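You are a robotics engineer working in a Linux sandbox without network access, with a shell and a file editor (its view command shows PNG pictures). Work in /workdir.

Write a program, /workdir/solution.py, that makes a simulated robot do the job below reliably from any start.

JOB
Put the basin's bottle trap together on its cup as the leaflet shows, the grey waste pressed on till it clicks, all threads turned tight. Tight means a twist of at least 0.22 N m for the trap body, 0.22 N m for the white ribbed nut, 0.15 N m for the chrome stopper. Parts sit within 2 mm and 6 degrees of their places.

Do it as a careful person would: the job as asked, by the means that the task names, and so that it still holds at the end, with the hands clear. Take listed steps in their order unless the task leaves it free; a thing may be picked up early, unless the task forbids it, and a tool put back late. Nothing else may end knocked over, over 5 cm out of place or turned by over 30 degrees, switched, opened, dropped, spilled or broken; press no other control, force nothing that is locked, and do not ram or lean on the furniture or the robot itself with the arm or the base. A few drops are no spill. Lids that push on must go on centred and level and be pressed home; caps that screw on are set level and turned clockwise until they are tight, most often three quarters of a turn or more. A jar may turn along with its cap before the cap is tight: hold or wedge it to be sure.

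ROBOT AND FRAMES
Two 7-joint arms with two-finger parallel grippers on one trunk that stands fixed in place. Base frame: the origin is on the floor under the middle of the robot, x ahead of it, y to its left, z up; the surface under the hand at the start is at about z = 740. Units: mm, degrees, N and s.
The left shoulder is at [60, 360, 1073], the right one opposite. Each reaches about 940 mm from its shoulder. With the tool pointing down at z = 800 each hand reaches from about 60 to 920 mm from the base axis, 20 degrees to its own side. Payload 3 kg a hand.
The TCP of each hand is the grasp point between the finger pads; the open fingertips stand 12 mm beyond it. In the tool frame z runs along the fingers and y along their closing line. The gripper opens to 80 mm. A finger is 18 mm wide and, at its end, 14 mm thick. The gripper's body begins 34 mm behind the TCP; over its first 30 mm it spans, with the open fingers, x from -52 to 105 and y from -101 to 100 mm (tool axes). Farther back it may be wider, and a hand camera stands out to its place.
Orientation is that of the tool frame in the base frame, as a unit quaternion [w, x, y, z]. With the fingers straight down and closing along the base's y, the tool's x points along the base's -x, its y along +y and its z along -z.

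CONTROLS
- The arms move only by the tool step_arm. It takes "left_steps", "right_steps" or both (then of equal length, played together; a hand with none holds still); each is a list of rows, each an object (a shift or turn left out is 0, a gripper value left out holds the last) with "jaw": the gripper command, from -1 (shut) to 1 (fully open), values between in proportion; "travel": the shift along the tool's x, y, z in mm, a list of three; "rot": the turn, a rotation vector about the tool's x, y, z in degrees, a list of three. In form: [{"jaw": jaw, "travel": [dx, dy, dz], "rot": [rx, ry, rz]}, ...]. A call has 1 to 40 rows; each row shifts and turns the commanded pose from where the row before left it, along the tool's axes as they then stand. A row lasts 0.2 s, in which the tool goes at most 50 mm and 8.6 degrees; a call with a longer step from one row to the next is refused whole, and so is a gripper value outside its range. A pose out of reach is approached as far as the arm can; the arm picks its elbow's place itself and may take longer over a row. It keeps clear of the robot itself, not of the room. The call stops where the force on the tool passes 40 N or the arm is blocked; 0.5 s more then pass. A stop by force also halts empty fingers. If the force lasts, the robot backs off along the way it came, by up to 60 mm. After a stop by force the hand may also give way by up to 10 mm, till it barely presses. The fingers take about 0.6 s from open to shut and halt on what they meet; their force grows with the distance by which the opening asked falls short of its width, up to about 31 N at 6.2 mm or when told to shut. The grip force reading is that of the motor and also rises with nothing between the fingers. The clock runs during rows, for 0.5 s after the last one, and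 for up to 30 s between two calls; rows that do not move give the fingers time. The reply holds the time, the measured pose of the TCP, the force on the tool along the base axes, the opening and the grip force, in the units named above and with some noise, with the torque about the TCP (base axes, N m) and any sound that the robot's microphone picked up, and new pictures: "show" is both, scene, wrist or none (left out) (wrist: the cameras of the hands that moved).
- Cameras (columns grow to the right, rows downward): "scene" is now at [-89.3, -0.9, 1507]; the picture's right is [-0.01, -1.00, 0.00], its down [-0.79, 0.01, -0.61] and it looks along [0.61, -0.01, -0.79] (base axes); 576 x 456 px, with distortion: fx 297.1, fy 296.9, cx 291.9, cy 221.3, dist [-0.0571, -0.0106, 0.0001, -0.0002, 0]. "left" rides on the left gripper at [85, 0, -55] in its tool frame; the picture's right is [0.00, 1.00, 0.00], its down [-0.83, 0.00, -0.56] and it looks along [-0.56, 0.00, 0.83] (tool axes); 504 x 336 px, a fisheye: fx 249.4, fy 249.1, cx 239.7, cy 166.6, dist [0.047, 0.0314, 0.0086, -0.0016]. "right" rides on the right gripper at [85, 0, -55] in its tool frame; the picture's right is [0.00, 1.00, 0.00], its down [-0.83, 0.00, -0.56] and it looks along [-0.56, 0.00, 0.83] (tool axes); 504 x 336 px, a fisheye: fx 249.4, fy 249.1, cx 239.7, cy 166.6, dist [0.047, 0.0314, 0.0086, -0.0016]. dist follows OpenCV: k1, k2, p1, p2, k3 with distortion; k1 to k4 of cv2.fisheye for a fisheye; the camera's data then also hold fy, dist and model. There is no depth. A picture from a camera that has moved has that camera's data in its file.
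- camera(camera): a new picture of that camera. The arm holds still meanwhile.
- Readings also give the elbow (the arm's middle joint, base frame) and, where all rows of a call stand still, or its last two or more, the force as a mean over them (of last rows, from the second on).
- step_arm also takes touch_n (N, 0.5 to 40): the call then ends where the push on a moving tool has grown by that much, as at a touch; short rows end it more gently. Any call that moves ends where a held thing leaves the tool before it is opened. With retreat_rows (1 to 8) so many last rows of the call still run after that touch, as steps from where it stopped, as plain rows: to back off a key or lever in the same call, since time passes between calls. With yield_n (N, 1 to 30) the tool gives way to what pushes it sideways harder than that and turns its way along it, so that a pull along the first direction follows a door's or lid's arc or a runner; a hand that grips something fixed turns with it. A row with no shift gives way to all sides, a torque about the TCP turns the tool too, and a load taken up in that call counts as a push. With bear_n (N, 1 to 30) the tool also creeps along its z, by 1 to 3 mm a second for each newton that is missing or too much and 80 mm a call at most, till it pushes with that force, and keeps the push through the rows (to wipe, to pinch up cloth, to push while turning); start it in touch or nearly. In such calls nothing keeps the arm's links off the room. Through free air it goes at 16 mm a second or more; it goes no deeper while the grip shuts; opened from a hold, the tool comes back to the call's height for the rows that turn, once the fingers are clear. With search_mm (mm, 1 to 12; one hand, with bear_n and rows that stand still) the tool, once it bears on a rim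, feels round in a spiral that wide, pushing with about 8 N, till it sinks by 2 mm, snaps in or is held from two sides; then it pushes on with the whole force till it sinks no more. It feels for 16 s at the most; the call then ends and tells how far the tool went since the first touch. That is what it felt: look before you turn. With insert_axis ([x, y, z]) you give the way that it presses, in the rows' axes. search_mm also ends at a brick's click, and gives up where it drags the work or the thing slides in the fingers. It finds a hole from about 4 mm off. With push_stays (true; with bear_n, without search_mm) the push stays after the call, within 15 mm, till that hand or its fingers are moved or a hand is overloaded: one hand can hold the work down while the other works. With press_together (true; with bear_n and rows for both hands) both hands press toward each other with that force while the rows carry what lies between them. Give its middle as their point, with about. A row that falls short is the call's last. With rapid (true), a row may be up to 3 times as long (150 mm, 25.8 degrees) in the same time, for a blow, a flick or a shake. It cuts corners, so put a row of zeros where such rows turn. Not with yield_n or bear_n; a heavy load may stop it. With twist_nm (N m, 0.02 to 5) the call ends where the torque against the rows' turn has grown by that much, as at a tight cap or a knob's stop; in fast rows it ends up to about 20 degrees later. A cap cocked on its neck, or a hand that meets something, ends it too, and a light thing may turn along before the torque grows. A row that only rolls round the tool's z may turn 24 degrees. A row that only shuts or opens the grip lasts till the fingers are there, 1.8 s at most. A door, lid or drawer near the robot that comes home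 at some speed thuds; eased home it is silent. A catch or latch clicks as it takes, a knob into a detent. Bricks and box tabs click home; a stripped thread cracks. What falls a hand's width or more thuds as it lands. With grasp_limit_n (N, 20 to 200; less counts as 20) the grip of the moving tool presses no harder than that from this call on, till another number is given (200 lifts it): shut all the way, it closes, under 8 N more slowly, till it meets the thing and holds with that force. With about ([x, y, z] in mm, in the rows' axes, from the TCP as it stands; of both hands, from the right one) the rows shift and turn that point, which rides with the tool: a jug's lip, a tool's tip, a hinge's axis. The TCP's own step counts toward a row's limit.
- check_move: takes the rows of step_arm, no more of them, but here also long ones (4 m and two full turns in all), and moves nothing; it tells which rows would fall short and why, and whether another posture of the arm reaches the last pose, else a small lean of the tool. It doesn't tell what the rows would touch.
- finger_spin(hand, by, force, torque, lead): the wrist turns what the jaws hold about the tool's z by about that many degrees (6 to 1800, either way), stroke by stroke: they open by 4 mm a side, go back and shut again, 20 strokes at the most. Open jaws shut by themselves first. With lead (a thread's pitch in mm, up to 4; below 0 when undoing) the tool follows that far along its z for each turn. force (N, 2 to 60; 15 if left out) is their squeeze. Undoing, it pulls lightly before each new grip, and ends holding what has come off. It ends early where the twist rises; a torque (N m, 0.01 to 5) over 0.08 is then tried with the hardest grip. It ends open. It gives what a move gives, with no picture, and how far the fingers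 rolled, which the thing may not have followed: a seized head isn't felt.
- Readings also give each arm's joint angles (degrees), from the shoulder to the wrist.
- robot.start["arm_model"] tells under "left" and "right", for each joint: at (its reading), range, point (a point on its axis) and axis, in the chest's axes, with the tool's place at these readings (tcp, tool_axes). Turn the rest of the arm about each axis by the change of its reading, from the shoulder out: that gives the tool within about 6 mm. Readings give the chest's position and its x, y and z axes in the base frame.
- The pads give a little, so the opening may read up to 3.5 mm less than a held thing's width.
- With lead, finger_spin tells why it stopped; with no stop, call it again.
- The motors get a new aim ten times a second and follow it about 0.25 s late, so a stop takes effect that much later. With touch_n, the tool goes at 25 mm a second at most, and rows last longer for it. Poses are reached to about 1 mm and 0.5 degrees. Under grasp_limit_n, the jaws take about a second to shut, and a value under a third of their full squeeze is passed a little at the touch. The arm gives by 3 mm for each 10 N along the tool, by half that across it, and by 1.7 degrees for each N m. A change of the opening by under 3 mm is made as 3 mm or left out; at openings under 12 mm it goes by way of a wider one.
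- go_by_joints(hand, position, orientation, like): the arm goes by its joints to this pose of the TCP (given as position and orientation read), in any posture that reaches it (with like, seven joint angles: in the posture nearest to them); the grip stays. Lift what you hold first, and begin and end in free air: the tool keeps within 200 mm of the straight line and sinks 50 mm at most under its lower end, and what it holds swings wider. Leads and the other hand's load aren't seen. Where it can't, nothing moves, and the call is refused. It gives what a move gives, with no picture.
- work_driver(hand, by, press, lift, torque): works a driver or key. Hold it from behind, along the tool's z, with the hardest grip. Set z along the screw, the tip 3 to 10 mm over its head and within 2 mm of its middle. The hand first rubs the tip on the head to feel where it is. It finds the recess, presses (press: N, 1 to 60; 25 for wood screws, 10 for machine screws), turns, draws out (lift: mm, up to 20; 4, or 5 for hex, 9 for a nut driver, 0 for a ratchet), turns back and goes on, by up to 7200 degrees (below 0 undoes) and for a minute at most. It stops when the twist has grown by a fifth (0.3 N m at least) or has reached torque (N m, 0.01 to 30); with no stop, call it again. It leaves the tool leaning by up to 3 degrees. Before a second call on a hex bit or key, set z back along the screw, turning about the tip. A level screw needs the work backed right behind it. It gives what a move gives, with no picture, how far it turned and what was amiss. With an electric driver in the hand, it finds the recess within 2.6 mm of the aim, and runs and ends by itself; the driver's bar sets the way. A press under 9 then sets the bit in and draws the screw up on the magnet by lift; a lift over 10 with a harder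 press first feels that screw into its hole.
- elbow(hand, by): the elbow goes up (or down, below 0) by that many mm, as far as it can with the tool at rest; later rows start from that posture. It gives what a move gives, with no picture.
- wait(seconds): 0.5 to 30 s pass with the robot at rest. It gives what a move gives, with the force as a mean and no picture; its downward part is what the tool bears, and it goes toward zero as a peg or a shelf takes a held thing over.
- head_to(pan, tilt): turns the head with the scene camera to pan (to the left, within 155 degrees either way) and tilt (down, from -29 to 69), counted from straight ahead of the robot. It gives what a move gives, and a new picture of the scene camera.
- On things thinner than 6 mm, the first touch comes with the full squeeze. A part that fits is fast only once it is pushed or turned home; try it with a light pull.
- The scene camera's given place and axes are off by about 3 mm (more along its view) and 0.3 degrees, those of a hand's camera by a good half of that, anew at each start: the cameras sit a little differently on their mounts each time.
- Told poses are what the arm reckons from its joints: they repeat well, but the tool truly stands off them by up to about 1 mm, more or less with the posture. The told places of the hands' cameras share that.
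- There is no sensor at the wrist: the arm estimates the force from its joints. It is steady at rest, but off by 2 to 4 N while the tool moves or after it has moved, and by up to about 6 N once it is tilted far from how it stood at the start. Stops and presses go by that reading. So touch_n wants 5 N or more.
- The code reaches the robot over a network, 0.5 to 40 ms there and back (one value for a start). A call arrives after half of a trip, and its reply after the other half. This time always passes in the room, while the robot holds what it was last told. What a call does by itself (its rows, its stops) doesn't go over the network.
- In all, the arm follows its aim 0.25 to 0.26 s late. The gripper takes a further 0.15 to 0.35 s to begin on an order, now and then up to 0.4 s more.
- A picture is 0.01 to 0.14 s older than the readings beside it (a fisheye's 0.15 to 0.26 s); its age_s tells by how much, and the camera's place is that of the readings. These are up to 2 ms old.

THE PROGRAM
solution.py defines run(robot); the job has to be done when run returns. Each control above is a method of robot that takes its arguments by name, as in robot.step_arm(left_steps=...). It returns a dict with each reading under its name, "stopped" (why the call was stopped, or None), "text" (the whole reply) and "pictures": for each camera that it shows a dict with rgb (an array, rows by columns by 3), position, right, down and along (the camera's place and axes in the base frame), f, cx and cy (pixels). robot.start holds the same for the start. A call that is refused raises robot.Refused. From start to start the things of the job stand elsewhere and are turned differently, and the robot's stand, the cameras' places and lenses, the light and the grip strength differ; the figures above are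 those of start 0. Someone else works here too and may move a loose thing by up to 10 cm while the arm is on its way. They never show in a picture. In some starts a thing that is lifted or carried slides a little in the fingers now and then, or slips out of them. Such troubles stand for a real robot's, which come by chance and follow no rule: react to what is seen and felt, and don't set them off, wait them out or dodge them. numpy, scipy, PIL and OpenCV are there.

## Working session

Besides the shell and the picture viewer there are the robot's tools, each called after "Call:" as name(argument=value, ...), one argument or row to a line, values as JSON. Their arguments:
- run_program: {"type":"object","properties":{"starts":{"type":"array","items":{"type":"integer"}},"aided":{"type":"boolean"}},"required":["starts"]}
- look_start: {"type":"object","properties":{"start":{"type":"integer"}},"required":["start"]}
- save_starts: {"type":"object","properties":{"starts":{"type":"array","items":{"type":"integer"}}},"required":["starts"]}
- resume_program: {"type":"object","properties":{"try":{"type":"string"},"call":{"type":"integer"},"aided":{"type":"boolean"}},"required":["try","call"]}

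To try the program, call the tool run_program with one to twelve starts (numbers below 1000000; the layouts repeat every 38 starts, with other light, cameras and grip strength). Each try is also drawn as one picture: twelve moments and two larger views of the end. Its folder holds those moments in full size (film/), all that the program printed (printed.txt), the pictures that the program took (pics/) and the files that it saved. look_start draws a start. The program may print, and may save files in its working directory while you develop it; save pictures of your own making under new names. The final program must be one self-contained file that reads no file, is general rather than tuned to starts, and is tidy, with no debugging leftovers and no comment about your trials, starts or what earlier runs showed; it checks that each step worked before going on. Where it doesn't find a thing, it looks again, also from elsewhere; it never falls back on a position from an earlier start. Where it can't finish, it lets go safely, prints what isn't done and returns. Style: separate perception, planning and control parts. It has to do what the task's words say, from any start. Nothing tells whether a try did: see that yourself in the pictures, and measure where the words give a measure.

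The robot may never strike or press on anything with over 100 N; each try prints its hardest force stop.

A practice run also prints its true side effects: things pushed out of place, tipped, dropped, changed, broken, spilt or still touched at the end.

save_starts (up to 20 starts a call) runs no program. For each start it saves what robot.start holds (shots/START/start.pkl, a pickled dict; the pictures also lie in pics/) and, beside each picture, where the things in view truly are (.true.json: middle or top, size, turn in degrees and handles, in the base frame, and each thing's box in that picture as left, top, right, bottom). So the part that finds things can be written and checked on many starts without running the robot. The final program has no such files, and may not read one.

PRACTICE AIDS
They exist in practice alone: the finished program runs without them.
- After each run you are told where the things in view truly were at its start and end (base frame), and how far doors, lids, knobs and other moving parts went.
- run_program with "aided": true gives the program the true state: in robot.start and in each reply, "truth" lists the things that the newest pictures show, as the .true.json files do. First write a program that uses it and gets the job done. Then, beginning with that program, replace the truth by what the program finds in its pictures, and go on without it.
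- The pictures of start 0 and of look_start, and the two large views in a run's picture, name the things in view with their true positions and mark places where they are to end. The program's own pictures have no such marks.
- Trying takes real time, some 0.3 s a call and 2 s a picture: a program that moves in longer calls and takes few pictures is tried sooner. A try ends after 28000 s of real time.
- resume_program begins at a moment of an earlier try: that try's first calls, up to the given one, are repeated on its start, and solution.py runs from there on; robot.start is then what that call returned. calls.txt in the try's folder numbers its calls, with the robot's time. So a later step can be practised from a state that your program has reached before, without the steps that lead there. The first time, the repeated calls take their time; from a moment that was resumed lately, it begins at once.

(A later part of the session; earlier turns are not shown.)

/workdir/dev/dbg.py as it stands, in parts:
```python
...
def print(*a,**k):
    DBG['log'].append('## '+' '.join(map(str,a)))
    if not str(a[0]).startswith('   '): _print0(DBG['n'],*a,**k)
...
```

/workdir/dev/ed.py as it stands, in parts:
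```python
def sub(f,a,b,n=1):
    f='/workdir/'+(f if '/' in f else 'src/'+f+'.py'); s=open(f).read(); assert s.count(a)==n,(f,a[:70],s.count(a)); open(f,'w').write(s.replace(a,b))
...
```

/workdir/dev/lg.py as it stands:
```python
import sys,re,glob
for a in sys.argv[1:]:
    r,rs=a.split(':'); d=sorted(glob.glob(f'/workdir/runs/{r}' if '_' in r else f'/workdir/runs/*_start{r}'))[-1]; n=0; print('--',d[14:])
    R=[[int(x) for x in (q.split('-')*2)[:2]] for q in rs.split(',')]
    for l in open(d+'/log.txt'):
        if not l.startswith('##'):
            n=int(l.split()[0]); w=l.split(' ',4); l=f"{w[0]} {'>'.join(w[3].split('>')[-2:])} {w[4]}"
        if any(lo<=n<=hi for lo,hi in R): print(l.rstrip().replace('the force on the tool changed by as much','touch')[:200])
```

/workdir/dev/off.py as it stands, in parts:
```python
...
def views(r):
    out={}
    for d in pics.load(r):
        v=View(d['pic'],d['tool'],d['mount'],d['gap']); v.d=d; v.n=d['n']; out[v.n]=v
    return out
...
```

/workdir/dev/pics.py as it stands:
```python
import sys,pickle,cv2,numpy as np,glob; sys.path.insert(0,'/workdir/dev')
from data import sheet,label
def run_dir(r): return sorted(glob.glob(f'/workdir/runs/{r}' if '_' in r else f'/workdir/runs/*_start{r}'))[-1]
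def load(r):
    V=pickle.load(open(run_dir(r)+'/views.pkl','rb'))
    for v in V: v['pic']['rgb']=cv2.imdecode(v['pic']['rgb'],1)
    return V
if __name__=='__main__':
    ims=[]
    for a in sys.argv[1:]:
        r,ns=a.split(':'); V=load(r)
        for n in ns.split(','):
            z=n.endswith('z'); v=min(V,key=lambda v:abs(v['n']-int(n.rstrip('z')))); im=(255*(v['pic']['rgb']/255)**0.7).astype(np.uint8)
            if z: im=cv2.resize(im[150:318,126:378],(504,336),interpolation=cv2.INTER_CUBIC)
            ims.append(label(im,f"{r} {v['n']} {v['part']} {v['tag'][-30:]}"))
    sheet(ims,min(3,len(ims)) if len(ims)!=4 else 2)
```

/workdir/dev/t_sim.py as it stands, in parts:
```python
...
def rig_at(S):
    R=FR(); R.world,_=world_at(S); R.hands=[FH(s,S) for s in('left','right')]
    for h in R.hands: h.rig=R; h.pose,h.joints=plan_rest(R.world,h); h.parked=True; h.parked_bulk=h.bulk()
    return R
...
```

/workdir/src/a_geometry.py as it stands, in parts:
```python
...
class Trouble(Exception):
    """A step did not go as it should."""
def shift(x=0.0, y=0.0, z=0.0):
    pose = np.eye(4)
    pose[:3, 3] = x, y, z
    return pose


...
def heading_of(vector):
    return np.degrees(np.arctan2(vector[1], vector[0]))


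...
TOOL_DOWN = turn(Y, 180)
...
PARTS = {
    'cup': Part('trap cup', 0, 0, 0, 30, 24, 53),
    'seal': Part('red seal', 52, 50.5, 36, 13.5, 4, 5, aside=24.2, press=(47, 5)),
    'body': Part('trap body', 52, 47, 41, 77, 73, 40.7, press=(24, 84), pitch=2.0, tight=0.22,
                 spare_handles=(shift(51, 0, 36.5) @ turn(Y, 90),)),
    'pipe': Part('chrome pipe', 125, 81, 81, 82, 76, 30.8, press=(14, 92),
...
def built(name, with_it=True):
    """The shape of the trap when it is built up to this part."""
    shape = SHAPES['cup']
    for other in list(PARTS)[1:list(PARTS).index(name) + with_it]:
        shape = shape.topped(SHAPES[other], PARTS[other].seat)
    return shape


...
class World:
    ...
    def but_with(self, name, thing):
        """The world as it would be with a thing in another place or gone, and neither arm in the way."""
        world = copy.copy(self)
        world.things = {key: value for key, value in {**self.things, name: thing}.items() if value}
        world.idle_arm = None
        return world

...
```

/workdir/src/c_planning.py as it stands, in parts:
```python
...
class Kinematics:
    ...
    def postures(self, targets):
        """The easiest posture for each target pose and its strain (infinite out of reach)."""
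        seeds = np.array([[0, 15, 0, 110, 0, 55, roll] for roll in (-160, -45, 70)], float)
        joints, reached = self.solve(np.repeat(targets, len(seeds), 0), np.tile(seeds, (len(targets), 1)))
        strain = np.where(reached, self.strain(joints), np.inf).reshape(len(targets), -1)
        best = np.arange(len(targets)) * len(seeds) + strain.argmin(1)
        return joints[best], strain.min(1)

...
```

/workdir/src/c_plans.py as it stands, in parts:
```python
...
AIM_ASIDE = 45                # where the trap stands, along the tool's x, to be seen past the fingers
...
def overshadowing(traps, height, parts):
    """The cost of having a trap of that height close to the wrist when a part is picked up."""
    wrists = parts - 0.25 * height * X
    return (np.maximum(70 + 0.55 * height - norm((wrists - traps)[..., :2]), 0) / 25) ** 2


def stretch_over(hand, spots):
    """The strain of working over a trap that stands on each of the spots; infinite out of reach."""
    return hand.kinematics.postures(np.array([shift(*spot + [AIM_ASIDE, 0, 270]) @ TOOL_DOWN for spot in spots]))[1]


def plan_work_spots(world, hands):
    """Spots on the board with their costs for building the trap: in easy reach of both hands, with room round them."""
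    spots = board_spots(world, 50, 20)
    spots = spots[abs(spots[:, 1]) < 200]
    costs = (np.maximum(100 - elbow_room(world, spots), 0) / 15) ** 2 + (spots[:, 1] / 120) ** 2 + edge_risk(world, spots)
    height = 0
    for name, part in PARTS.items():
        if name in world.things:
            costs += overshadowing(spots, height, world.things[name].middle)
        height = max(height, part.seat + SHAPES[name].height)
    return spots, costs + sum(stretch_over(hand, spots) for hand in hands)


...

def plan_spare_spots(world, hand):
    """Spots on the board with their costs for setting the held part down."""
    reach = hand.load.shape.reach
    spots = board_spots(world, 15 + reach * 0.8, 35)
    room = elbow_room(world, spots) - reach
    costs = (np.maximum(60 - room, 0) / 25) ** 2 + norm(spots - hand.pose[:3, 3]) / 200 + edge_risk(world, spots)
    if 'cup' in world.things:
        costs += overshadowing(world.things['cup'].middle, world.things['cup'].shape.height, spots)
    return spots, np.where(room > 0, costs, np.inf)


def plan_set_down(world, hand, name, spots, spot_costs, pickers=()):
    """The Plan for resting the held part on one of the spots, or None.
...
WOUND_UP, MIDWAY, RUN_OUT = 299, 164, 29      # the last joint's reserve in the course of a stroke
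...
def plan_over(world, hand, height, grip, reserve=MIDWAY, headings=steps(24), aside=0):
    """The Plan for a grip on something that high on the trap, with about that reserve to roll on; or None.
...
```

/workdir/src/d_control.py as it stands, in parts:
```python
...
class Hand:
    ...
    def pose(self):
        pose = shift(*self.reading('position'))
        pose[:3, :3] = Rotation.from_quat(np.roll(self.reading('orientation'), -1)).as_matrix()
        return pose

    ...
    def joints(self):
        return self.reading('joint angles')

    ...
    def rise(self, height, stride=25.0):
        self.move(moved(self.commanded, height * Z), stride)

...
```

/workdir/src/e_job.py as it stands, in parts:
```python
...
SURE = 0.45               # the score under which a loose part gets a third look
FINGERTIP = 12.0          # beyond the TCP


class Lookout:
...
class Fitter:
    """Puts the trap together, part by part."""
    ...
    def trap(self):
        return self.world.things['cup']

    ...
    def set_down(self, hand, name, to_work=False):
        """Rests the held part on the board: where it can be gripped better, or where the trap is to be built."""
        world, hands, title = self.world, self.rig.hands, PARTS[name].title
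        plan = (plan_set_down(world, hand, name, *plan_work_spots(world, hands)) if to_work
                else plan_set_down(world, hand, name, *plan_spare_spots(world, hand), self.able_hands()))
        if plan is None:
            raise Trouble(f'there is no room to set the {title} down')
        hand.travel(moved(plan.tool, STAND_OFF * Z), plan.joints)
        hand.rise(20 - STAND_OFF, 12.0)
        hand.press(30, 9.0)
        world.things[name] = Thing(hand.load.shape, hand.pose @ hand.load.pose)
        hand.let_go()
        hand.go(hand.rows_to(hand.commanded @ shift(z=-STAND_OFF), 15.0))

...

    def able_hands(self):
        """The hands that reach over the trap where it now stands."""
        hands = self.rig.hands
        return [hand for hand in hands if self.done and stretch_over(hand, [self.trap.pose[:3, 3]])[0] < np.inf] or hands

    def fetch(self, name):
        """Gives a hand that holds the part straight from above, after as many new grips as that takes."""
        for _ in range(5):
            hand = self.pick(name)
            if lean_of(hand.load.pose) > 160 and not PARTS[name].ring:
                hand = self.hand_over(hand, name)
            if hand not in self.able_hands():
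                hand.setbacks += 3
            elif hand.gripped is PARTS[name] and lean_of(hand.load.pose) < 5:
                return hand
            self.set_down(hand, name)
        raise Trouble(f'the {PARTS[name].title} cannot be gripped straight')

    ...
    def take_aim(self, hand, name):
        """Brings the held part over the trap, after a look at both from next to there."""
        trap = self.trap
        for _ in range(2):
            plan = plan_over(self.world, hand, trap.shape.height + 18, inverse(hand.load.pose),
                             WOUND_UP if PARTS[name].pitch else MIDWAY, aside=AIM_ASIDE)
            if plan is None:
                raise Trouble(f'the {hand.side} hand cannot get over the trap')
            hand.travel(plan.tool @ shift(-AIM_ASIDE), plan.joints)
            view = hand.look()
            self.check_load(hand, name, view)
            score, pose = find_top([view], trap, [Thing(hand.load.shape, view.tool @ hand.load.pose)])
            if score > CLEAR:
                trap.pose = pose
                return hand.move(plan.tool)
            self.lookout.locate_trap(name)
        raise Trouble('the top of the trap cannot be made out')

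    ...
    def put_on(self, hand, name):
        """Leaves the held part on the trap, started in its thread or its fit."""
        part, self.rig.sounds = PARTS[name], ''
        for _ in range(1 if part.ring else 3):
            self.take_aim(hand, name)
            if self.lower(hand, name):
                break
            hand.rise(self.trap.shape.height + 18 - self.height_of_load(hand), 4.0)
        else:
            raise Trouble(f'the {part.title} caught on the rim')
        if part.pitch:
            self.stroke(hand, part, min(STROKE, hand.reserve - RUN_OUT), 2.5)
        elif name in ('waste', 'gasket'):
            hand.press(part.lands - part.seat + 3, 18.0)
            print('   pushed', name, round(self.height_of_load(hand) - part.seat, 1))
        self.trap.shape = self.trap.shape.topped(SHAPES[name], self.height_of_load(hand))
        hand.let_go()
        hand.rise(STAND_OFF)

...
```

```bash
cd /workdir && cat dev/t_sim.py && cat dev/off.py
```

```text
"""Kinematic dry run of picks, regrips and carries: python dev/t_sim.py SEED DROPS RUN[:part] ..."""
__name__='x'; exec(open('/workdir/dev/t_pick.py').read())
class FH(H):
    bulk=Hand.bulk; setbacks=0; gripped=None
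    def park(s):
        if not s.parked:
            g=plan_rest(s.rig.world,s); s.way_to(plan_route,*g); s.pose,s.joints=g; s.gap=80; s.parked=True; s.parked_bulk=s.bulk()
    def way_to(s,planner,g,j):
        s.rig.world.idle_arm=s.rig.other(s).bulk(); w=planner(s.rig.world,s,g,j)
        if w is None:
            w=plan_detour(s.rig.world,s,g,j); print('[detour %s]'%planner.__name__,end=' ')
        if w is None: raise Refusal('no free way '+planner.__name__)
        return w
    def at(s,pose,seed): s.pose=pose; s.joints=s.kinematics.solve(pose[None],seed)[0][0]; s.parked=False
class FR:
    other=Rig.other; choose=Rig.choose
def rig_at(S):
    R=FR(); R.world,_=world_at(S); R.hands=[FH(s,S) for s in('left','right')]
    for h in R.hands: h.rig=R; h.pose,h.joints=plan_rest(R.world,h); h.parked=True; h.parked_bulk=h.bulk()
    return R
def hi(h,path): return round(room_of(lambda p:p[...,2],path,np.c_[carry(h.load.pose,h.load.shape.hull),np.zeros(len(h.load.shape.hull))]).mean()-750)
def dry(R,name,out):
    F=Fitter(R); W=R.world
    for k in range(6):
        if name=='pipe': W.things[name]=with_handy_top(W.things[name])
        h,p,part=F.choose_grip(name); h.gap=part.opening; h.way_to(plan_route,p.tool@shift(z=-55),p.joints)
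        T=W.things.pop(name); h.load=Thing(T.shape,inverse(p.tool)@T.pose); h.gripped=part; h.gap=part.width; h.at(moved(p.tool,55*Z),p.joints)
        out.append(f"t{tilt_of(T.pose):.0f}{h.side[0]}{'' if part is PARTS[name] else 'P'}{lean_of(h.load.pose):.0f}")
        if part is PARTS[name] and lean_of(h.load.pose)<5: break
        p=plan_set_down(W,h,name,*plan_spare_spots(W,h),R.hands)
        if p is None: raise Trouble('no set down')
        out.append('^%d'%hi(h,h.way_to(plan_carry,moved(p.tool,55*Z),p.joints)[0]))
        W.things[name]=Thing(T.shape,p.tool@h.load.pose); h.load=None; h.gap=part.opening; h.at(p.tool@shift(z=-55),p.joints)
    else: raise Trouble('loop')
    if name=='cup':
        p=plan_set_down(W,h,name,*plan_work_spots(W,R.hands))
        if p is None: raise Trouble('no work spot')
        W.things['cup']=Thing(T.shape,shift(*(p.tool@h.load.pose)[:2,3],750)); out.append(str(W.things['cup'].middle[:2].round())); h.at(moved(p.tool,55*Z),p.joints)
    else:
        trap=W.things['cup']; p=plan_over(W,h,trap.shape.height+18,inverse(h.load.pose),WOUND_UP if PARTS[name].pitch else MIDWAY,aside=AIM_ASIDE)
        if p is None: raise Trouble('no over')
        out.append('^%d'%hi(h,h.way_to(plan_carry,p.tool@shift(-AIM_ASIDE),p.joints)[0])); h.load=None; h.gap=part.opening; trap.shape=built(name)
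        h.at(placed(p.tool,trap.pose[:3,3]+(part.seat+part.grip+55)*Z),p.joints)
    h.load=None
def attempt(R,name):
    out=[]; t=time.process_time()
    try: dry(R,name,out); ok=True
    except Trouble as e: out.append('FAIL '+str(e)); ok=False
    return ok,f"{name} {' '.join(out)} ({time.process_time()-t:.0f}s)"
if len(sys.argv)>3:
  rng=np.random.default_rng(int(sys.argv[1]))
  for r in sys.argv[3:]:
    r,_,only=r.partition(':'); A=pickle.load(open(pics.run_dir(r)+'/states.pkl','rb'))
    if only:
        S=next(S for S in A.values() if S['part']==only); print(r,attempt(rig_at(S),only)[1],flush=True)
    else:
        R=rig_at(A[min(A)]); line=[]
        for name in PARTS:
            ok,txt=attempt(R,name); line.append(txt)
            if not ok: break
        print(r,' | '.join(line),flush=True)
import sys,os,time; sys.path.insert(0,'/workdir/dev'); os.chdir('/workdir')
import glob
exec(''.join(open(f).read() for f in sorted(glob.glob('src/[a-z]_*.py'))))
from data import sheet,label,tile
import pics
np.set_printoptions(suppress=True,linewidth=200,precision=2)
def views(r):
    out={}
    for d in pics.load(r):
        v=View(d['pic'],d['tool'],d['mount'],d['gap']); v.d=d; v.n=d['n']; out[v.n]=v
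    return out
def stack(upto,incl=True):
    s=SHAPES['cup']; N=list(PARTS)
    for n in N[1:N.index(upto)+incl]: s=s.topped(SHAPES[n],PARTS[n].seat)
    return s
def world_of(v):
    W=World(); d=v.d; W.board,W.leaflet,W.wall=d['board'],d['leaflet'],d['wall']; W.things={n:Thing(SHAPES[n],p) for n,p in d['things'].items()}
    if d['part'] not in(None,'cup') and 'cup' in W.things: W.things['cup'].shape=stack(d['part'],False)
    return W
def over(v,shape,pose,text='',half=80,scale=3,blockers=(),centre=None):
    return tile(v,Thing(shape,pose).middle if centre is None else centre,Trace(shape,pose,v,blockers).pixels,half,scale,f'{v.n} {text}')
```

```bash
cd /workdir && export OMP_NUM_THREADS=1 OPENBLAS_NUM_THREADS=1; cat > /tmp/t1.py <<'P'
import sys; sys.argv=sys.argv[:1]
exec(open('/workdir/dev/t_sim.py').read())
A=pickle.load(open('runs/053_start24/states.pkl','rb')); S=A[786]; R=rig_at(S); W=R.world
print(W.board[:3,3],heading_of(W.board[:3,0]),W.things['cup'].pose[:3,3],W.wall)
print({k:v['things']['cup'][:2,3].round() for k,v in A.items() if k<800})
F=Fitter(R); F.done=['cup']
print([h.side for h in F.able_hands()],[stretch_over(h,[W.things['cup'].pose[:3,3]]) for h in R.hands])
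for h in R.hands:
    for name in ('gasket','strainer','stopper'):
        part=PARTS[name]; p=plan_over(W,h,built(name,False).height+18,shift(z=part.grip)@TOOL_DOWN,WOUND_UP if part.pitch else MIDWAY,aside=AIM_ASIDE)
        print(h.side,name,p and (round(p.cost,1),p.joints.round()))
P
python /tmp/t1.py; python dev/lg.py 24:1006-1014
```

```text
[ 671.49 -204.92  750.  ] -11.25 [681.16  67.1  750.  ] 560.0
{22: array([ 610., -205.]), 50: array([673.,  60.]), 126: array([676.,  62.]), 260: array([677.,  64.]), 304: array([678.,  64.]), 443: array([679.,  64.]), 596: array([681.,  68.]), 708: array([681.,  68.]), 786: array([681.,  67.])}
['left'] [array([0.]), array([inf])]
left gasket (np.float64(0.0), array([ 28.,  35.,   0.,  80.,   0.,  65., -41.]))
left strainer (np.float64(0.0), array([ 28.,  35.,   0.,  80.,   0.,  65., -41.]))
left stopper (np.float64(0.0), array([27., 29., -7., 90.,  4., 62., 85.]))
right gasket (np.float64(0.0), array([ 37.,  54.,   0.,  48.,  -0.,  78., -44.]))
right strainer (np.float64(0.0), array([ 37.,  54.,   0.,  47.,  -0.,  79., -44.]))
right stopper (np.float64(0.0), array([  28.,   33.,    8.,   83.,   -5.,   64., -179.]))
-- 053_start24
1006 swing>take_posture r [646.1 -353.7 857.6] F[-1.3 -2.0 1.5] Tz0.08 g68.4/0 q120/-40
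1007 swing>move r [646.0 -353.5 817.3] F[-0.8 -0.9 1.8] Tz0.29 g68.4/0 q119/-40
1008 pick>look r [645.9 -353.5 817.3] F[-0.7 -1.0 1.6] Tz0.29 g68.4/0 q119/-40 |gasket [646, -354] z[750, 756] t0 y-101 |cup [681, 67] z[750, 802] t0 y-168
1009 pick>move r [645.7 -353.4 797.1] F[-0.7 -0.3 0.6] Tz0.19 g68.4/0 q118/-40
1010 pick>feel r [645.5 -353.5 762.3] F[-0.3 -0.7 2.6] Tz0.18 g68.4/0 q117/-40
1011 pick>grip r [645.8 -353.4 763.0] F[-0.2 0.0 4.9] Tz0.16 g40.7/3 q117/-40
1012 pick>look r [645.6 -353.9 815.6] F[-0.5 -1.1 1.7] Tz0.04 g39.6/0 q119/-39 STOP the held thing left the tool; the comman |gasket [645, -354] z[750, 756] t0 y-98 |cup [681, 67] z[750, 802] t0 y-168
## While fitting the black gasket: the right hand was stopped: stopped in row 5 (right hand): the held thing left the tool; the commanded pose is now the measured one.
1013 let_go>set_gap r [645.6 -354.0 815.7] F[-0.3 0.0 0.8] Tz0.05 g67.7/0 q119/-39
1014 free_hand>feel r [645.5 -353.9 871.1] F[-0.3 -0.2 0.3] Tz0.05 g67.7/0 q120/-39
## BEGIN gasket cpu 159
```

```bash
cd /workdir && export OMP_NUM_THREADS=1 OPENBLAS_NUM_THREADS=1; cat dev/ed.py; PYTHONPATH=dev python - <<'P'
from ed import sub, between
sub('src/e_job.py','''    def able_hands(self):
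        """The hands that reach over the trap where it now stands."""
        hands = self.rig.hands
        return [hand for hand in hands if self.done and stretch_over(hand, [self.trap.pose[:3, 3]])[0] < np.inf] or hands
''','''    def able_hands(self, name):
        """The hands that can bring that part over the trap where it now stands."""
        hands, world, grip = self.rig.hands, self.world.but_with(name, None), shift(z=PARTS[name].grip) @ TOOL_DOWN
        return [hand for hand in hands
                if self.done and plan_over(world, hand, self.trap.shape.height + HOVER, grip, aside=AIM_ASIDE)] or hands
''')
sub('src/e_job.py','if hand not in self.able_hands():','if hand not in self.able_hands(name):')
sub('src/e_job.py','''        world, hands, title = self.world, self.rig.hands, PARTS[name].title
        plan = (plan_set_down(world, hand, name, *plan_work_spots(world, hands)) if to_work
                else plan_set_down(world, hand, name, *plan_spare_spots(world, hand), self.able_hands()))
        if plan is None:
            raise Trouble(f'there is no room to set the {title} down')
''','''        world, pickers = self.world, () if to_work else self.able_hands(name)
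        spots = plan_work_spots(world, self.rig.hands) if to_work else plan_spare_spots(world, hand, pickers)
        if not (plan := plan_set_down(world, hand, name, *spots, pickers)):
            raise Trouble(f'there is no room to set the {PARTS[name].title} down')
''')
sub('src/e_job.py','plan = plan_over(self.world, hand, trap.shape.height + 18,','plan = plan_over(self.world, hand, trap.shape.height + HOVER,')
sub('src/e_job.py','hand.rise(self.trap.shape.height + 18 - self','hand.rise(self.trap.shape.height + HOVER - self')
sub('src/e_job.py','''FINGERTIP = 12.0          # beyond the TCP
''','''FINGERTIP = 12.0          # beyond the TCP
HOVER = 18.0              # how high over the trap a part is held before it is put on
''')
sub('src/c_plans.py','''def stretch_over(hand, spots):
    """The strain of working over a trap that stands on each of the spots; infinite out of reach."""
    return hand.kinematics.postures(np.array([shift(*spot + [AIM_ASIDE, 0, 270]) @ TOOL_DOWN for spot in spots]))[1]
''','''def stretch_to(hand, points):
    """The strain of pointing the tool down at each of the points; infinite out of reach."""
    return hand.kinematics.postures(np.array([shift(*point) @ TOOL_DOWN for point in points]))[1]
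''')
sub('src/c_plans.py','sum(stretch_over(hand, spots) for hand in hands)','sum(stretch_to(hand, spots + [AIM_ASIDE, 0, 270]) for hand in hands)')
sub('src/c_plans.py','''def plan_spare_spots(world, hand):
    """Spots on the board with their costs for setting the held part down."""''','''def plan_spare_spots(world, hand, pickers):
    """Spots on the board with their costs for setting the held part down, in reach of one of the pickers."""''')
sub('src/c_plans.py','''    if 'cup' in world.things:
        costs += overshadowing(world.things['cup'].middle,''','''    costs += np.min([stretch_to(picker, spots + 100 * Z) for picker in pickers], 0)
    if 'cup' in world.things:
        costs += overshadowing(world.things['cup'].middle,''')
sub('dev/t_sim.py','*plan_spare_spots(W,h),R.hands','*plan_spare_spots(W,h,R.hands),R.hands')
P
grep -n stretch_over src/*.py dev/*.py; python dev/sm.py "While|BEGIN (wash|nut)" 13; python dev/sm.py "While|BEGIN (strainer|stopper)" 28
```

```text
def sub(f,a,b,n=1):
    f='/workdir/'+(f if '/' in f else 'src/'+f+'.py'); s=open(f).read(); assert s.count(a)==n,(f,a[:70],s.count(a)); open(f,'w').write(s.replace(a,b))
def between(f,a,b,new):
    f='/workdir/'+(f if '/' in f else 'src/'+f+'.py'); s=open(f).read(); assert s.count(a)==1,(a,s.count(a)); i=s.index(a); j=s.index(b,i+1) if b else len(s); open(f,'w').write(s[:i]+new+s[j:])
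-- 053_start13 38:While fitting the trap cup: the left hand was stopped: stopped in row 4 (left hand): the held thing left the tool; the commanded pose is now the measu | 335:BEGIN washer cpu 65 | 347:While fitting the blue washer: the blue washer no longer lies as it did. | 348:BEGIN washer cpu 67 | 366:While fitting the blue washer: the fingers met something on the way to the blue washer. | 367:BEGIN washer cpu 71 | 376:While fitting the blue washer: the fingers met something on the way to the blue washer. | 377:BEGIN washer cpu 72 | 390:While fitting the blue washer: the right hand was stopped: stopped in row 7 (right hand): the held thing left the tool; the commanded pose is now the  | 392:BEGIN washer cpu 74 | 443:BEGIN nut cpu 80 | 561:While fitting the grey waste: the right hand was stopped: stopped in row 5 (right hand): the held thing left the tool; the commanded pose is now the m
-- 053_start28 319:While fitting the blue washer: the right hand was stopped: stopped in row 5 (right hand): the held thing left the tool; the commanded pose is now the  | 362:While fitting the blue washer: the left hand was stopped: stopped in row 6 (left hand): the held thing left the tool; the commanded pose is now the me | 625:BEGIN strainer cpu 95 | 644:While fitting the chrome strainer: the left hand was stopped: stopped in row 5 (left hand): the held thing left the tool; the commanded pose is now th | 646:BEGIN strainer cpu 98 | 680:While fitting the chrome strainer: the fingers shut to 30 mm on the chrome strainer. | 682:BEGIN strainer cpu 102 | 694:While fitting the chrome strainer: the chrome strainer no longer lies as it did. | 695:BEGIN strainer cpu 104 | 713:While fitting the chrome strainer: the fingers shut to 43 mm on the chrome strainer. | 715:BEGIN strainer cpu 108 |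 727:While fitting the chrome strainer: the chrome strainer no longer lies as it did. | 728:BEGIN strainer cpu 109 | 814:BEGIN stopper cpu 120
```

```bash
cd /workdir && export OMP_NUM_THREADS=1 OPENBLAS_NUM_THREADS=1; python dev/lg.py 13:335-391 | grep -v "take_posture\|swing>move" | cut -c1-170
```

```text
-- 053_start13
335 look_at>look l [626.0 -10.4 990.9] F[0.7 0.1 0.4] Tz0.02 g14.3/0 q110/4 |pipe [673, -38] z[831, 923] t0 y113 |cup [673, -38] z[750, 802] t0 y-99
## find_trap 0.53 at[672.2 -37.7] d[ 0.6 -0.1] yaw 147
##    inspect pipe 0.72 [ 0.2  0.6 -0.2] 0.5
## BEGIN washer cpu 65
337 park>set_gap l [380.2 520.1 1149.7] F[-1.8 -0.5 0.8] Tz-0.07 g80.1/0 q142/-26
341 look_at>look r [824.6 -175.4 839.2] F[-1.9 0.8 -2.1] Tz0.01 g79.5/0 q75/-20 |washer [844, -163] z[740, 749] t0 y22 |cup [673, -38] z[750, 802] t0 y-99
343 look_at>look r [824.0 -153.2 838.5] F[0.7 -1.5 -1.7] Tz0.19 g79.5/0 q68/-125 |washer [844, -163] z[740, 749] t0 y22 |cup [673, -38] z[750, 802] t0 y-99
## study_part 0.77 at[ 844.8 -162.9  744.5] tilt 0
344 pick>set_gap r [824.0 -153.2 838.5] F[0.6 -1.5 -1.6] Tz0.2 g16.0/0 q68/-125
347 pick>look r [825.4 -177.2 809.0] F[-0.8 0.4 -0.9] Tz0.07 g16.0/0 q75/-150 |washer [848, -262] z[740, 749] t0 y16 |cup [673, -38] z[750, 802] t0 y-99
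## While fitting the blue washer: the blue washer no longer lies as it did.
348 free_hand>feel r [811.9 -175.7 862.7] F[-1.0 0.0 -2.4] Tz-0.03 g16.0/0 q81/-149
## BEGIN washer cpu 67
350 look_at>look r [821.3 -162.9 838.8] F[-1.4 0.7 -2.3] Tz0.07 g16.0/0 q75/-158 |washer [848, -262] z[740, 749] t0 y16 |cup [673, -38] z[750, 802] t0 y-99
352 look_at>look r [833.9 -182.0 839.0] F[-0.8 1.3 -1.6] Tz-0.06 g16.0/0 q66/-56 |washer [848, -262] z[740, 749] t0 y16 |cup [673, -38] z[750, 802] t0 y-99
## study_part 0.06 at[ 836.9 -199.7  744.5] tilt 0
354 look_at>look r [843.8 -162.2 963.8] F[-0.4 -0.1 -2.2] Tz-0.01 g16.0/0 q62/-128 |washer [848, -262] z[740, 749] t0 y16 |cup [673, -38] z[750, 802] t0 y-99
356 look_at>look r [796.6 -162.5 958.1] F[-1.0 -0.3 -1.1] Tz0.03 g16.0/0 q59/15 |washer [848, -262] z[740, 749] t0 y16 |cup [673, -38] z[750, 802] t0 y-99
359 look_at>look r [826.5 -262.8 839.1] F[-0.3 -0.8 -1.1] Tz0.1 g16.0/0 q81/8 |washer [848, -262] z[740, 749] t0 y16 |cup [673, -38] z[750, 802] t0 y-99
361 look_at>look r [837.4 -243.0 838.6] F[0.6 0.3 -0.2] Tz0.01 g16.0/0 q63/-101 |washer [848, -262] z[740, 749] t0 y16 |cup [673, -38] z[750, 802] t0 y-99
## study_part 0.76 at[ 848.7 -262.5  744.5] tilt 0
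364 pick>look r [835.3 -273.8 811.2] F[0.2 -0.3 -0.2] Tz0.24 g16.0/0 q57/-124 |washer [848, -262] z[740, 749] t0 y16 |cup [673, -38] z[750, 802] t0 y-99
365 pick>move r [835.8 -273.7 790.9] F[0.4 -0.4 -1.4] Tz0.03 g16.0/0 q56/-124
366 pick>feel r [835.7 -273.4 762.4] F[-0.9 0.8 -0.2] Tz0.1 g16.0/0 q53/-124 STOP touch
## While fitting the blue washer: the fingers met something on the way to the blue washer.
367 free_hand>feel r [835.7 -273.8 817.1] F[1.4 -0.2 -0.7] Tz0.01 g16.0/0 q57/-124
## BEGIN washer cpu 71
369 look_at>look r [837.6 -242.8 838.3] F[-0.1 -0.4 -1.5] Tz-0.05 g16.0/0 q63/-101 |washer [848, -262] z[740, 749] t0 y16 |cup [673, -38] z[750, 802] t0 y-99
371 look_at>look r [829.5 -273.7 838.6] F[-0.7 1.1 -1.9] Tz0.08 g16.0/0 q79/-31 |washer [848, -262] z[740, 749] t0 y16 |cup [673, -38] z[750, 802] t0 y-99
## study_part 0.80 at[ 848.9 -262.8  744.5] tilt 0
374 pick>look r [835.5 -273.9 811.0] F[0.3 0.1 -0.3] Tz-0.06 g16.0/0 q57/-124 |washer [848, -262] z[740, 749] t0 y16 |cup [673, -38] z[750, 802] t0 y-99
375 pick>move r [835.8 -274.0 790.6] F[0.0 1.5 -1.6] Tz0.13 g16.0/0 q56/-124
376 pick>feel r [835.5 -273.7 762.6] F[-1.1 -0.1 -2.1] Tz0.02 g16.0/0 q53/-123 STOP touch
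## While fitting the blue washer: the fingers met something on the way to the blue washer.
377 free_hand>feel r [835.6 -274.6 816.9] F[-0.1 1.1 -1.5] Tz0.05 g16.0/0 q57/-123
## BEGIN washer cpu 72
379 look_at>look r [837.3 -242.4 838.7] F[0.7 0.0 -1.7] Tz-0.1 g16.0/0 q63/-101 |washer [848, -262] z[740, 749] t0 y16 |cup [673, -38] z[750, 802] t0 y-99
381 look_at>look r [830.1 -273.8 838.8] F[-1.4 0.1 -2.2] Tz-0.01 g16.0/0 q79/-30 |washer [848, -262] z[740, 749] t0 y16 |cup [673, -38] z[750, 802] t0 y-99
## study_part 0.78 at[ 848.9 -262.6  744.5] tilt 0
384 pick>look r [836.0 -274.1 810.8] F[-1.3 -0.1 -1.2] Tz0.11 g16.0/0 q57/-126 |washer [848, -262] z[740, 749] t0 y16 |cup [673, -38] z[750, 802] t0 y-99
385 pick>move r [836.2 -274.2 791.0] F[-1.0 1.0 0.0] Tz-0.02 g16.0/0 q56/-126
386 pick>feel r [835.9 -274.1 756.0] F[-0.9 1.1 -2.2] Tz-0.05 g16.0/0 q53/-126
387 grip>set_gap r [836.0 -274.0 756.1] F[-0.9 1.1 -2.2] Tz-0.06 g5.0/21 q53/-126
388 pick>look r [835.9 -274.4 811.0] F[-1.1 0.6 -3.0] Tz0.0 g5.0/20 q57/-127 |washer [848, -262] z[795, 804] t0 y17 |cup [673, -38] z[750, 802] t0 y-99
## find_load d[-1.2  0.1 -0. ] at[ -0.7 -17.4  16.1] lean 0.0 fit 0.75
389 travel>convey r [747.1 -263.4 811.6] F[-1.7 1.3 -3.6] Tz0.11 g5.0/21 q92/-115
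390 travel>convey r [684.4 -247.0 811.6] F[-1.6 -0.1 -0.9] Tz0.01 g0.0/26 q108/-104 STOP the held thing left the tool; the comman
## While fitting the blue washer: the right hand was stopped: stopped in row 7 (right hand): the held thing left the tool; the commanded pose is now the measured one.
391 let_go>set_gap r [684.4 -247.0 811.6] F[-1.6 0.0 -0.9] Tz0.0 g16.0/0 q108/-104
```

```bash
cd /workdir && export OMP_NUM_THREADS=1 OPENBLAS_NUM_THREADS=1; python dev/lg.py 28:640-770 | grep -v "take_posture\|swing>move\|set_gap\|convey" | cut -c1-135
```

```text
-- 053_start28
641 pick>look l [640.3 402.6 817.6] F[-0.5 0.5 -1.2] Tz-0.05 g56.4/32 q116/51 |strainer [640, 398] z[786, 830] t31 y20 |cup [659, 87] z
## find_load d[-0.1 -0.  -0. ] at[-0.8 -0.  16.2] lean 0.0 fit 0.73
## While fitting the chrome strainer: the left hand was stopped: stopped in row 5 (left hand): the held thing left the tool; the comman
646 free_hand>feel l [664.6 253.5 952.8] F[-2.3 0.9 -1.5] Tz-0.04 g71.3/0 q108/14
## BEGIN strainer cpu 98
649 look_at>look l [678.6 242.4 854.5] F[-1.9 2.2 1.0] Tz-0.12 g71.3/0 q100/33 |strainer [648, 159] z[750, 762] t180 y30 |cup [659, 87]
651 look_at>look l [646.6 251.1 855.0] F[-1.0 -0.3 -1.4] Tz-0.12 g71.3/0 q123/-68 |strainer [648, 159] z[750, 762] t180 y30 |cup [659, 
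## study_part 0.11 at[627.8 196.7 762.2] tilt 31
657 look_at>look r [654.5 228.6 974.1] F[1.4 1.2 -0.3] Tz0.08 g79.9/0 q53/-161 |strainer [648, 159] z[750, 762] t180 y30 |cup [659, 87]
662 look_at>look l [619.7 208.6 967.1] F[-2.6 0.8 0.3] Tz-0.05 g79.9/0 q117/43 |strainer [648, 159] z[750, 762] t180 y30 |cup [659, 87]
667 look_at>look r [627.9 170.7 856.7] F[2.8 1.2 -2.1] Tz0.19 g79.9/0 q66/82 |strainer [648, 159] z[750, 762] t180 y30 |cup [659, 87] z
673 look_at>look l [661.4 180.1 855.2] F[-1.7 -0.1 0.9] Tz-0.03 g79.9/0 q106/-117 |strainer [648, 159] z[750, 762] t180 y30 |cup [659, 
## study_part 0.46 at[648.7 158.4 756. ] tilt 180
677 pick>look l [646.9 179.4 817.0] F[-1.2 -0.7 0.9] Tz-0.13 g69.9/0 q116/-100 |strainer [648, 159] z[750, 762] t180 y30 |cup [659, 87]
678 pick>move l [647.7 171.7 799.1] F[-1.7 -0.4 0.7] Tz-0.06 g69.9/0 q114/-100
679 pick>feel l [648.8 160.5 766.2] F[-2.1 0.3 1.8] Tz-0.19 g69.9/0 q112/-100
## While fitting the chrome strainer: the fingers shut to 30 mm on the chrome strainer.
682 free_hand>feel l [648.4 179.2 821.0] F[-0.7 0.2 -1.5] Tz-0.19 g70.2/0 q115/-99
## BEGIN strainer cpu 102
688 look_at>look r [627.5 170.2 857.3] F[2.2 1.9 0.8] Tz0.05 g79.9/0 q66/82 |strainer [649, 161] z[750, 762] t180 y37 |cup [659, 87] z[
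690 look_at>look r [627.4 170.2 857.3] F[1.5 2.2 0.4] Tz0.15 g79.9/0 q67/81 |strainer [649, 161] z[750, 762] t180 y37 |cup [659, 87] z[
## study_part 0.65 at[642.9 164.5 756. ] tilt 0
694 pick>look r [622.7 176.8 816.7] F[1.0 1.8 0.1] Tz0.01 g71.0/0 q66/90 |strainer [649, 161] z[750, 762] t180 y37 |cup [659, 87] z[750
## While fitting the chrome strainer: the chrome strainer no longer lies as it did.
695 free_hand>feel r [605.2 188.0 867.0] F[2.7 1.3 -0.5] Tz-0.08 g71.0/0 q69/90
## BEGIN strainer cpu 104
697 look_at>look r [621.5 176.0 856.8] F[1.5 2.4 0.0] Tz0.01 g71.0/0 q67/82 |strainer [649, 161] z[750, 762] t180 y37 |cup [659, 87] z[
704 look_at>look l [654.8 185.4 854.5] F[-1.4 1.2 0.5] Tz0.13 g79.9/0 q108/-118 |strainer [649, 161] z[750, 762] t180 y37 |cup [659, 87
## study_part 0.44 at[649.2 159.9 756. ] tilt 180
706 look_at>look l [649.1 183.3 855.2] F[-0.7 -0.9 -1.1] Tz-0.05 g79.9/0 q115/-92 |strainer [649, 161] z[750, 762] t180 y37 |cup [659, 
## study_part 0.43 at[649.3 159.7 756. ] tilt 180
710 pick>look l [643.4 179.3 816.6] F[-1.8 -0.1 0.9] Tz-0.07 g69.9/0 q119/-90 |strainer [649, 161] z[750, 762] t180 y37 |cup [659, 87] 
711 pick>move l [645.2 172.9 798.9] F[-1.8 0.7 1.1] Tz-0.18 g69.9/0 q117/-90
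712 pick>feel l [648.4 161.9 766.3] F[-0.8 -0.3 1.1] Tz-0.04 g69.9/0 q114/-91
## While fitting the chrome strainer: the fingers shut to 43 mm on the chrome strainer.
715 free_hand>feel l [642.9 180.5 817.9] F[-1.3 -1.1 -2.0] Tz0.06 g70.2/0 q119/-90
## BEGIN strainer cpu 108
721 look_at>look r [628.4 171.7 857.2] F[2.1 0.4 0.9] Tz0.08 g79.9/0 q66/82 |strainer [655, 160] z[750, 762] t180 y26 |cup [659, 87] z[
723 look_at>look r [628.8 171.3 857.2] F[2.5 1.5 -0.5] Tz0.05 g79.9/0 q66/81 |strainer [655, 160] z[750, 762] t180 y26 |cup [659, 87] z
## study_part 0.65 at[648.8 164.1 756. ] tilt 0
727 pick>look r [629.2 177.0 816.0] F[2.1 1.4 -0.2] Tz0.14 g71.0/0 q63/90 |strainer [655, 160] z[750, 762] t180 y26 |cup [659, 87] z[75
## While fitting the chrome strainer: the chrome strainer no longer lies as it did.
728 free_hand>feel r [610.9 188.6 866.8] F[1.0 2.4 -1.2] Tz-0.19 g71.0/0 q66/91
## BEGIN strainer cpu 109
730 look_at>look r [627.6 175.8 857.1] F[2.7 5.1 -1.9] Tz-0.01 g71.0/0 q65/81 |strainer [655, 160] z[750, 762] t180 y26 |cup [659, 87] 
737 look_at>look l [660.9 184.8 854.8] F[-0.7 -0.1 1.5] Tz-0.02 g79.9/0 q107/-118 |strainer [655, 160] z[750, 762] t180 y26 |cup [659, 
## study_part 0.46 at[655.2 159.2 756. ] tilt 180
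741 pick>look l [650.5 179.4 816.7] F[-0.7 -0.3 -0.8] Tz-0.24 g69.9/0 q116/-93 |strainer [655, 160] z[750, 762] t180 y26 |cup [659, 87]
742 pick>move l [651.9 172.5 799.1] F[-1.4 1.0 0.2] Tz-0.05 g69.9/0 q115/-93
743 pick>feel l [655.2 161.7 766.5] F[-1.3 -0.5 0.0] Tz-0.16 g69.9/0 q112/-94
745 pick>look l [654.9 161.2 821.3] F[-0.4 0.3 -2.3] Tz-0.02 g52.7/31 q115/-90 |strainer [656, 155] z[805, 817] t180 y16 |cup [659, 87]
## find_load d[-1.8  0.   0. ] at[-3. -0.  4.] lean 160.0 fit 0.35
752 rise>move l [707.0 270.2 784.6] F[-1.5 -1.5 0.1] Tz-0.11 g52.7/31 q106/-95
753 press>feel l [707.8 270.0 766.5] F[-1.5 0.1 1.0] Tz-0.04 g52.7/30 q105/-96 STOP touch
755 fetch>set_down l [700.6 287.2 818.4] F[-1.5 -1.2 -3.4] Tz0.01 g70.7/0 q110/-94
757 look_at>look l [708.8 290.2 856.1] F[-1.0 -1.4 -0.4] Tz-0.1 g70.7/0 q104/-101 |strainer [710, 264] z[750, 762] t180 y23 |cup [659, 
759 look_at>look l [711.8 265.8 859.4] F[-0.4 0.9 -0.7] Tz-0.11 g70.7/0 q100/-168 |strainer [710, 264] z[750, 762] t180 y23 |cup [659, 
## study_part 0.45 at[710.7 264.  758.1] tilt 179
763 pick>look l [711.8 265.1 823.7] F[-1.2 -0.3 1.7] Tz0.07 g42.7/0 q101/-125 |strainer [710, 264] z[750, 762] t180 y23 |cup [659, 87] 
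764 pick>move l [711.6 264.8 804.3] F[-1.4 -0.5 1.4] Tz-0.22 g42.7/0 q100/-125
765 pick>feel l [711.0 264.6 769.0] F[-0.9 0.1 1.6] Tz-0.05 g42.7/0 q99/-125
767 pick>look l [710.5 264.3 823.7] F[-0.5 -0.3 -0.6] Tz-0.28 g30.8/31 q101/-124 |strainer [709, 264] z[805, 817] t180 y23 |cup [659, 8
## find_load d[-0.5 -0.   0. ] at[-1. -0.  5.] lean 180.0 fit 0.46
```

```bash
cd /workdir && export OMP_NUM_THREADS=1 OPENBLAS_NUM_THREADS=1; cat > /tmp/t2.py <<'P'
import pickle,glob,numpy as np
np.set_printoptions(suppress=True,precision=1)
for d in sorted(glob.glob('runs/05[13]_start*')):
    V=pickle.load(open(d+'/views.pkl','rb')); v=V[-1]; t=v['truth'].get('board'); B=v['board']
    yaw=np.degrees(np.arctan2(B[1,0],B[0,0]))
    print(d[5:],B[:2,3]-t['centre'][:2],round((yaw-t['yaw']+45)%90-45,2),t.get('size'),t['yaw'])
P
python /tmp/t2.py; grep -n "def find_board" -A32 src/b_search.py
```

```text
051_start1 [0.2 1.4] -0.5 [660.0, 280.0, 18.0] -79.0
051_start11 [-0.5  1.3] 0.5 [660.0, 280.0, 18.0] -84.0
051_start19 [-1.8 -0.9] 0.25 [660.0, 280.0, 18.0] -101.0
051_start23 [-2.   1.4] 0.5 [660.0, 280.0, 18.0] -103.0
051_start26 [-1.5 -0. ] 0.0 [660.0, 280.0, 18.0] -87.0
051_start3 [-0.6 -0.9] 0.25 [660.0, 280.0, 18.0] -87.0
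051_start4 [-0.4 -1.2] 0.25 [660.0, 280.0, 18.0] -83.0
051_start5 [1.6 0.9] 0.5 [660.0, 280.0, 18.0] -98.0
051_start6 [-0.6  1.5] 0.25 [660.0, 280.0, 18.0] -89.0
051_start7 [-0.3 -1.3] 0.0 [660.0, 280.0, 18.0] -91.0
051_start8 [-1.2  0. ] 0.5 [660.0, 280.0, 18.0] -74.0
051_start9 [-0.1  1.6] 0.0 [660.0, 280.0, 18.0] -82.0
053_start13 [-1.6 -0.8] 0.25 [660.0, 280.0, 18.0] -93.0
053_start14 [0.1 0.2] 0.5 [660.0, 280.0, 18.0] -93.0
053_start15 [0.5 0.3] -0.25 [660.0, 280.0, 18.0] -95.0
053_start21 [0.2 0.8] 0.25 [660.0, 280.0, 18.0] -103.0
053_start23 [-2.   1.4] 0.5 [660.0, 280.0, 18.0] -103.0
053_start24 [-0.5  1.1] -0.25 [660.0, 280.0, 18.0] -101.0
053_start25 [-1.  -0.3] 0.0 [660.0, 280.0, 18.0] -95.0
053_start26 [-1.5 -0. ] 0.0 [660.0, 280.0, 18.0] -87.0
053_start27 [0.9 1. ] 0.25 [660.0, 280.0, 18.0] -78.0
053_start28 [ 1.1 -0.3] -0.25 [660.0, 280.0, 18.0] -82.0
053_start29 [-0.2  1. ] -0.25 [660.0, 280.0, 18.0] -87.0
053_start3 [-0.6 -0.9] 0.25 [660.0, 280.0, 18.0] -87.0
```

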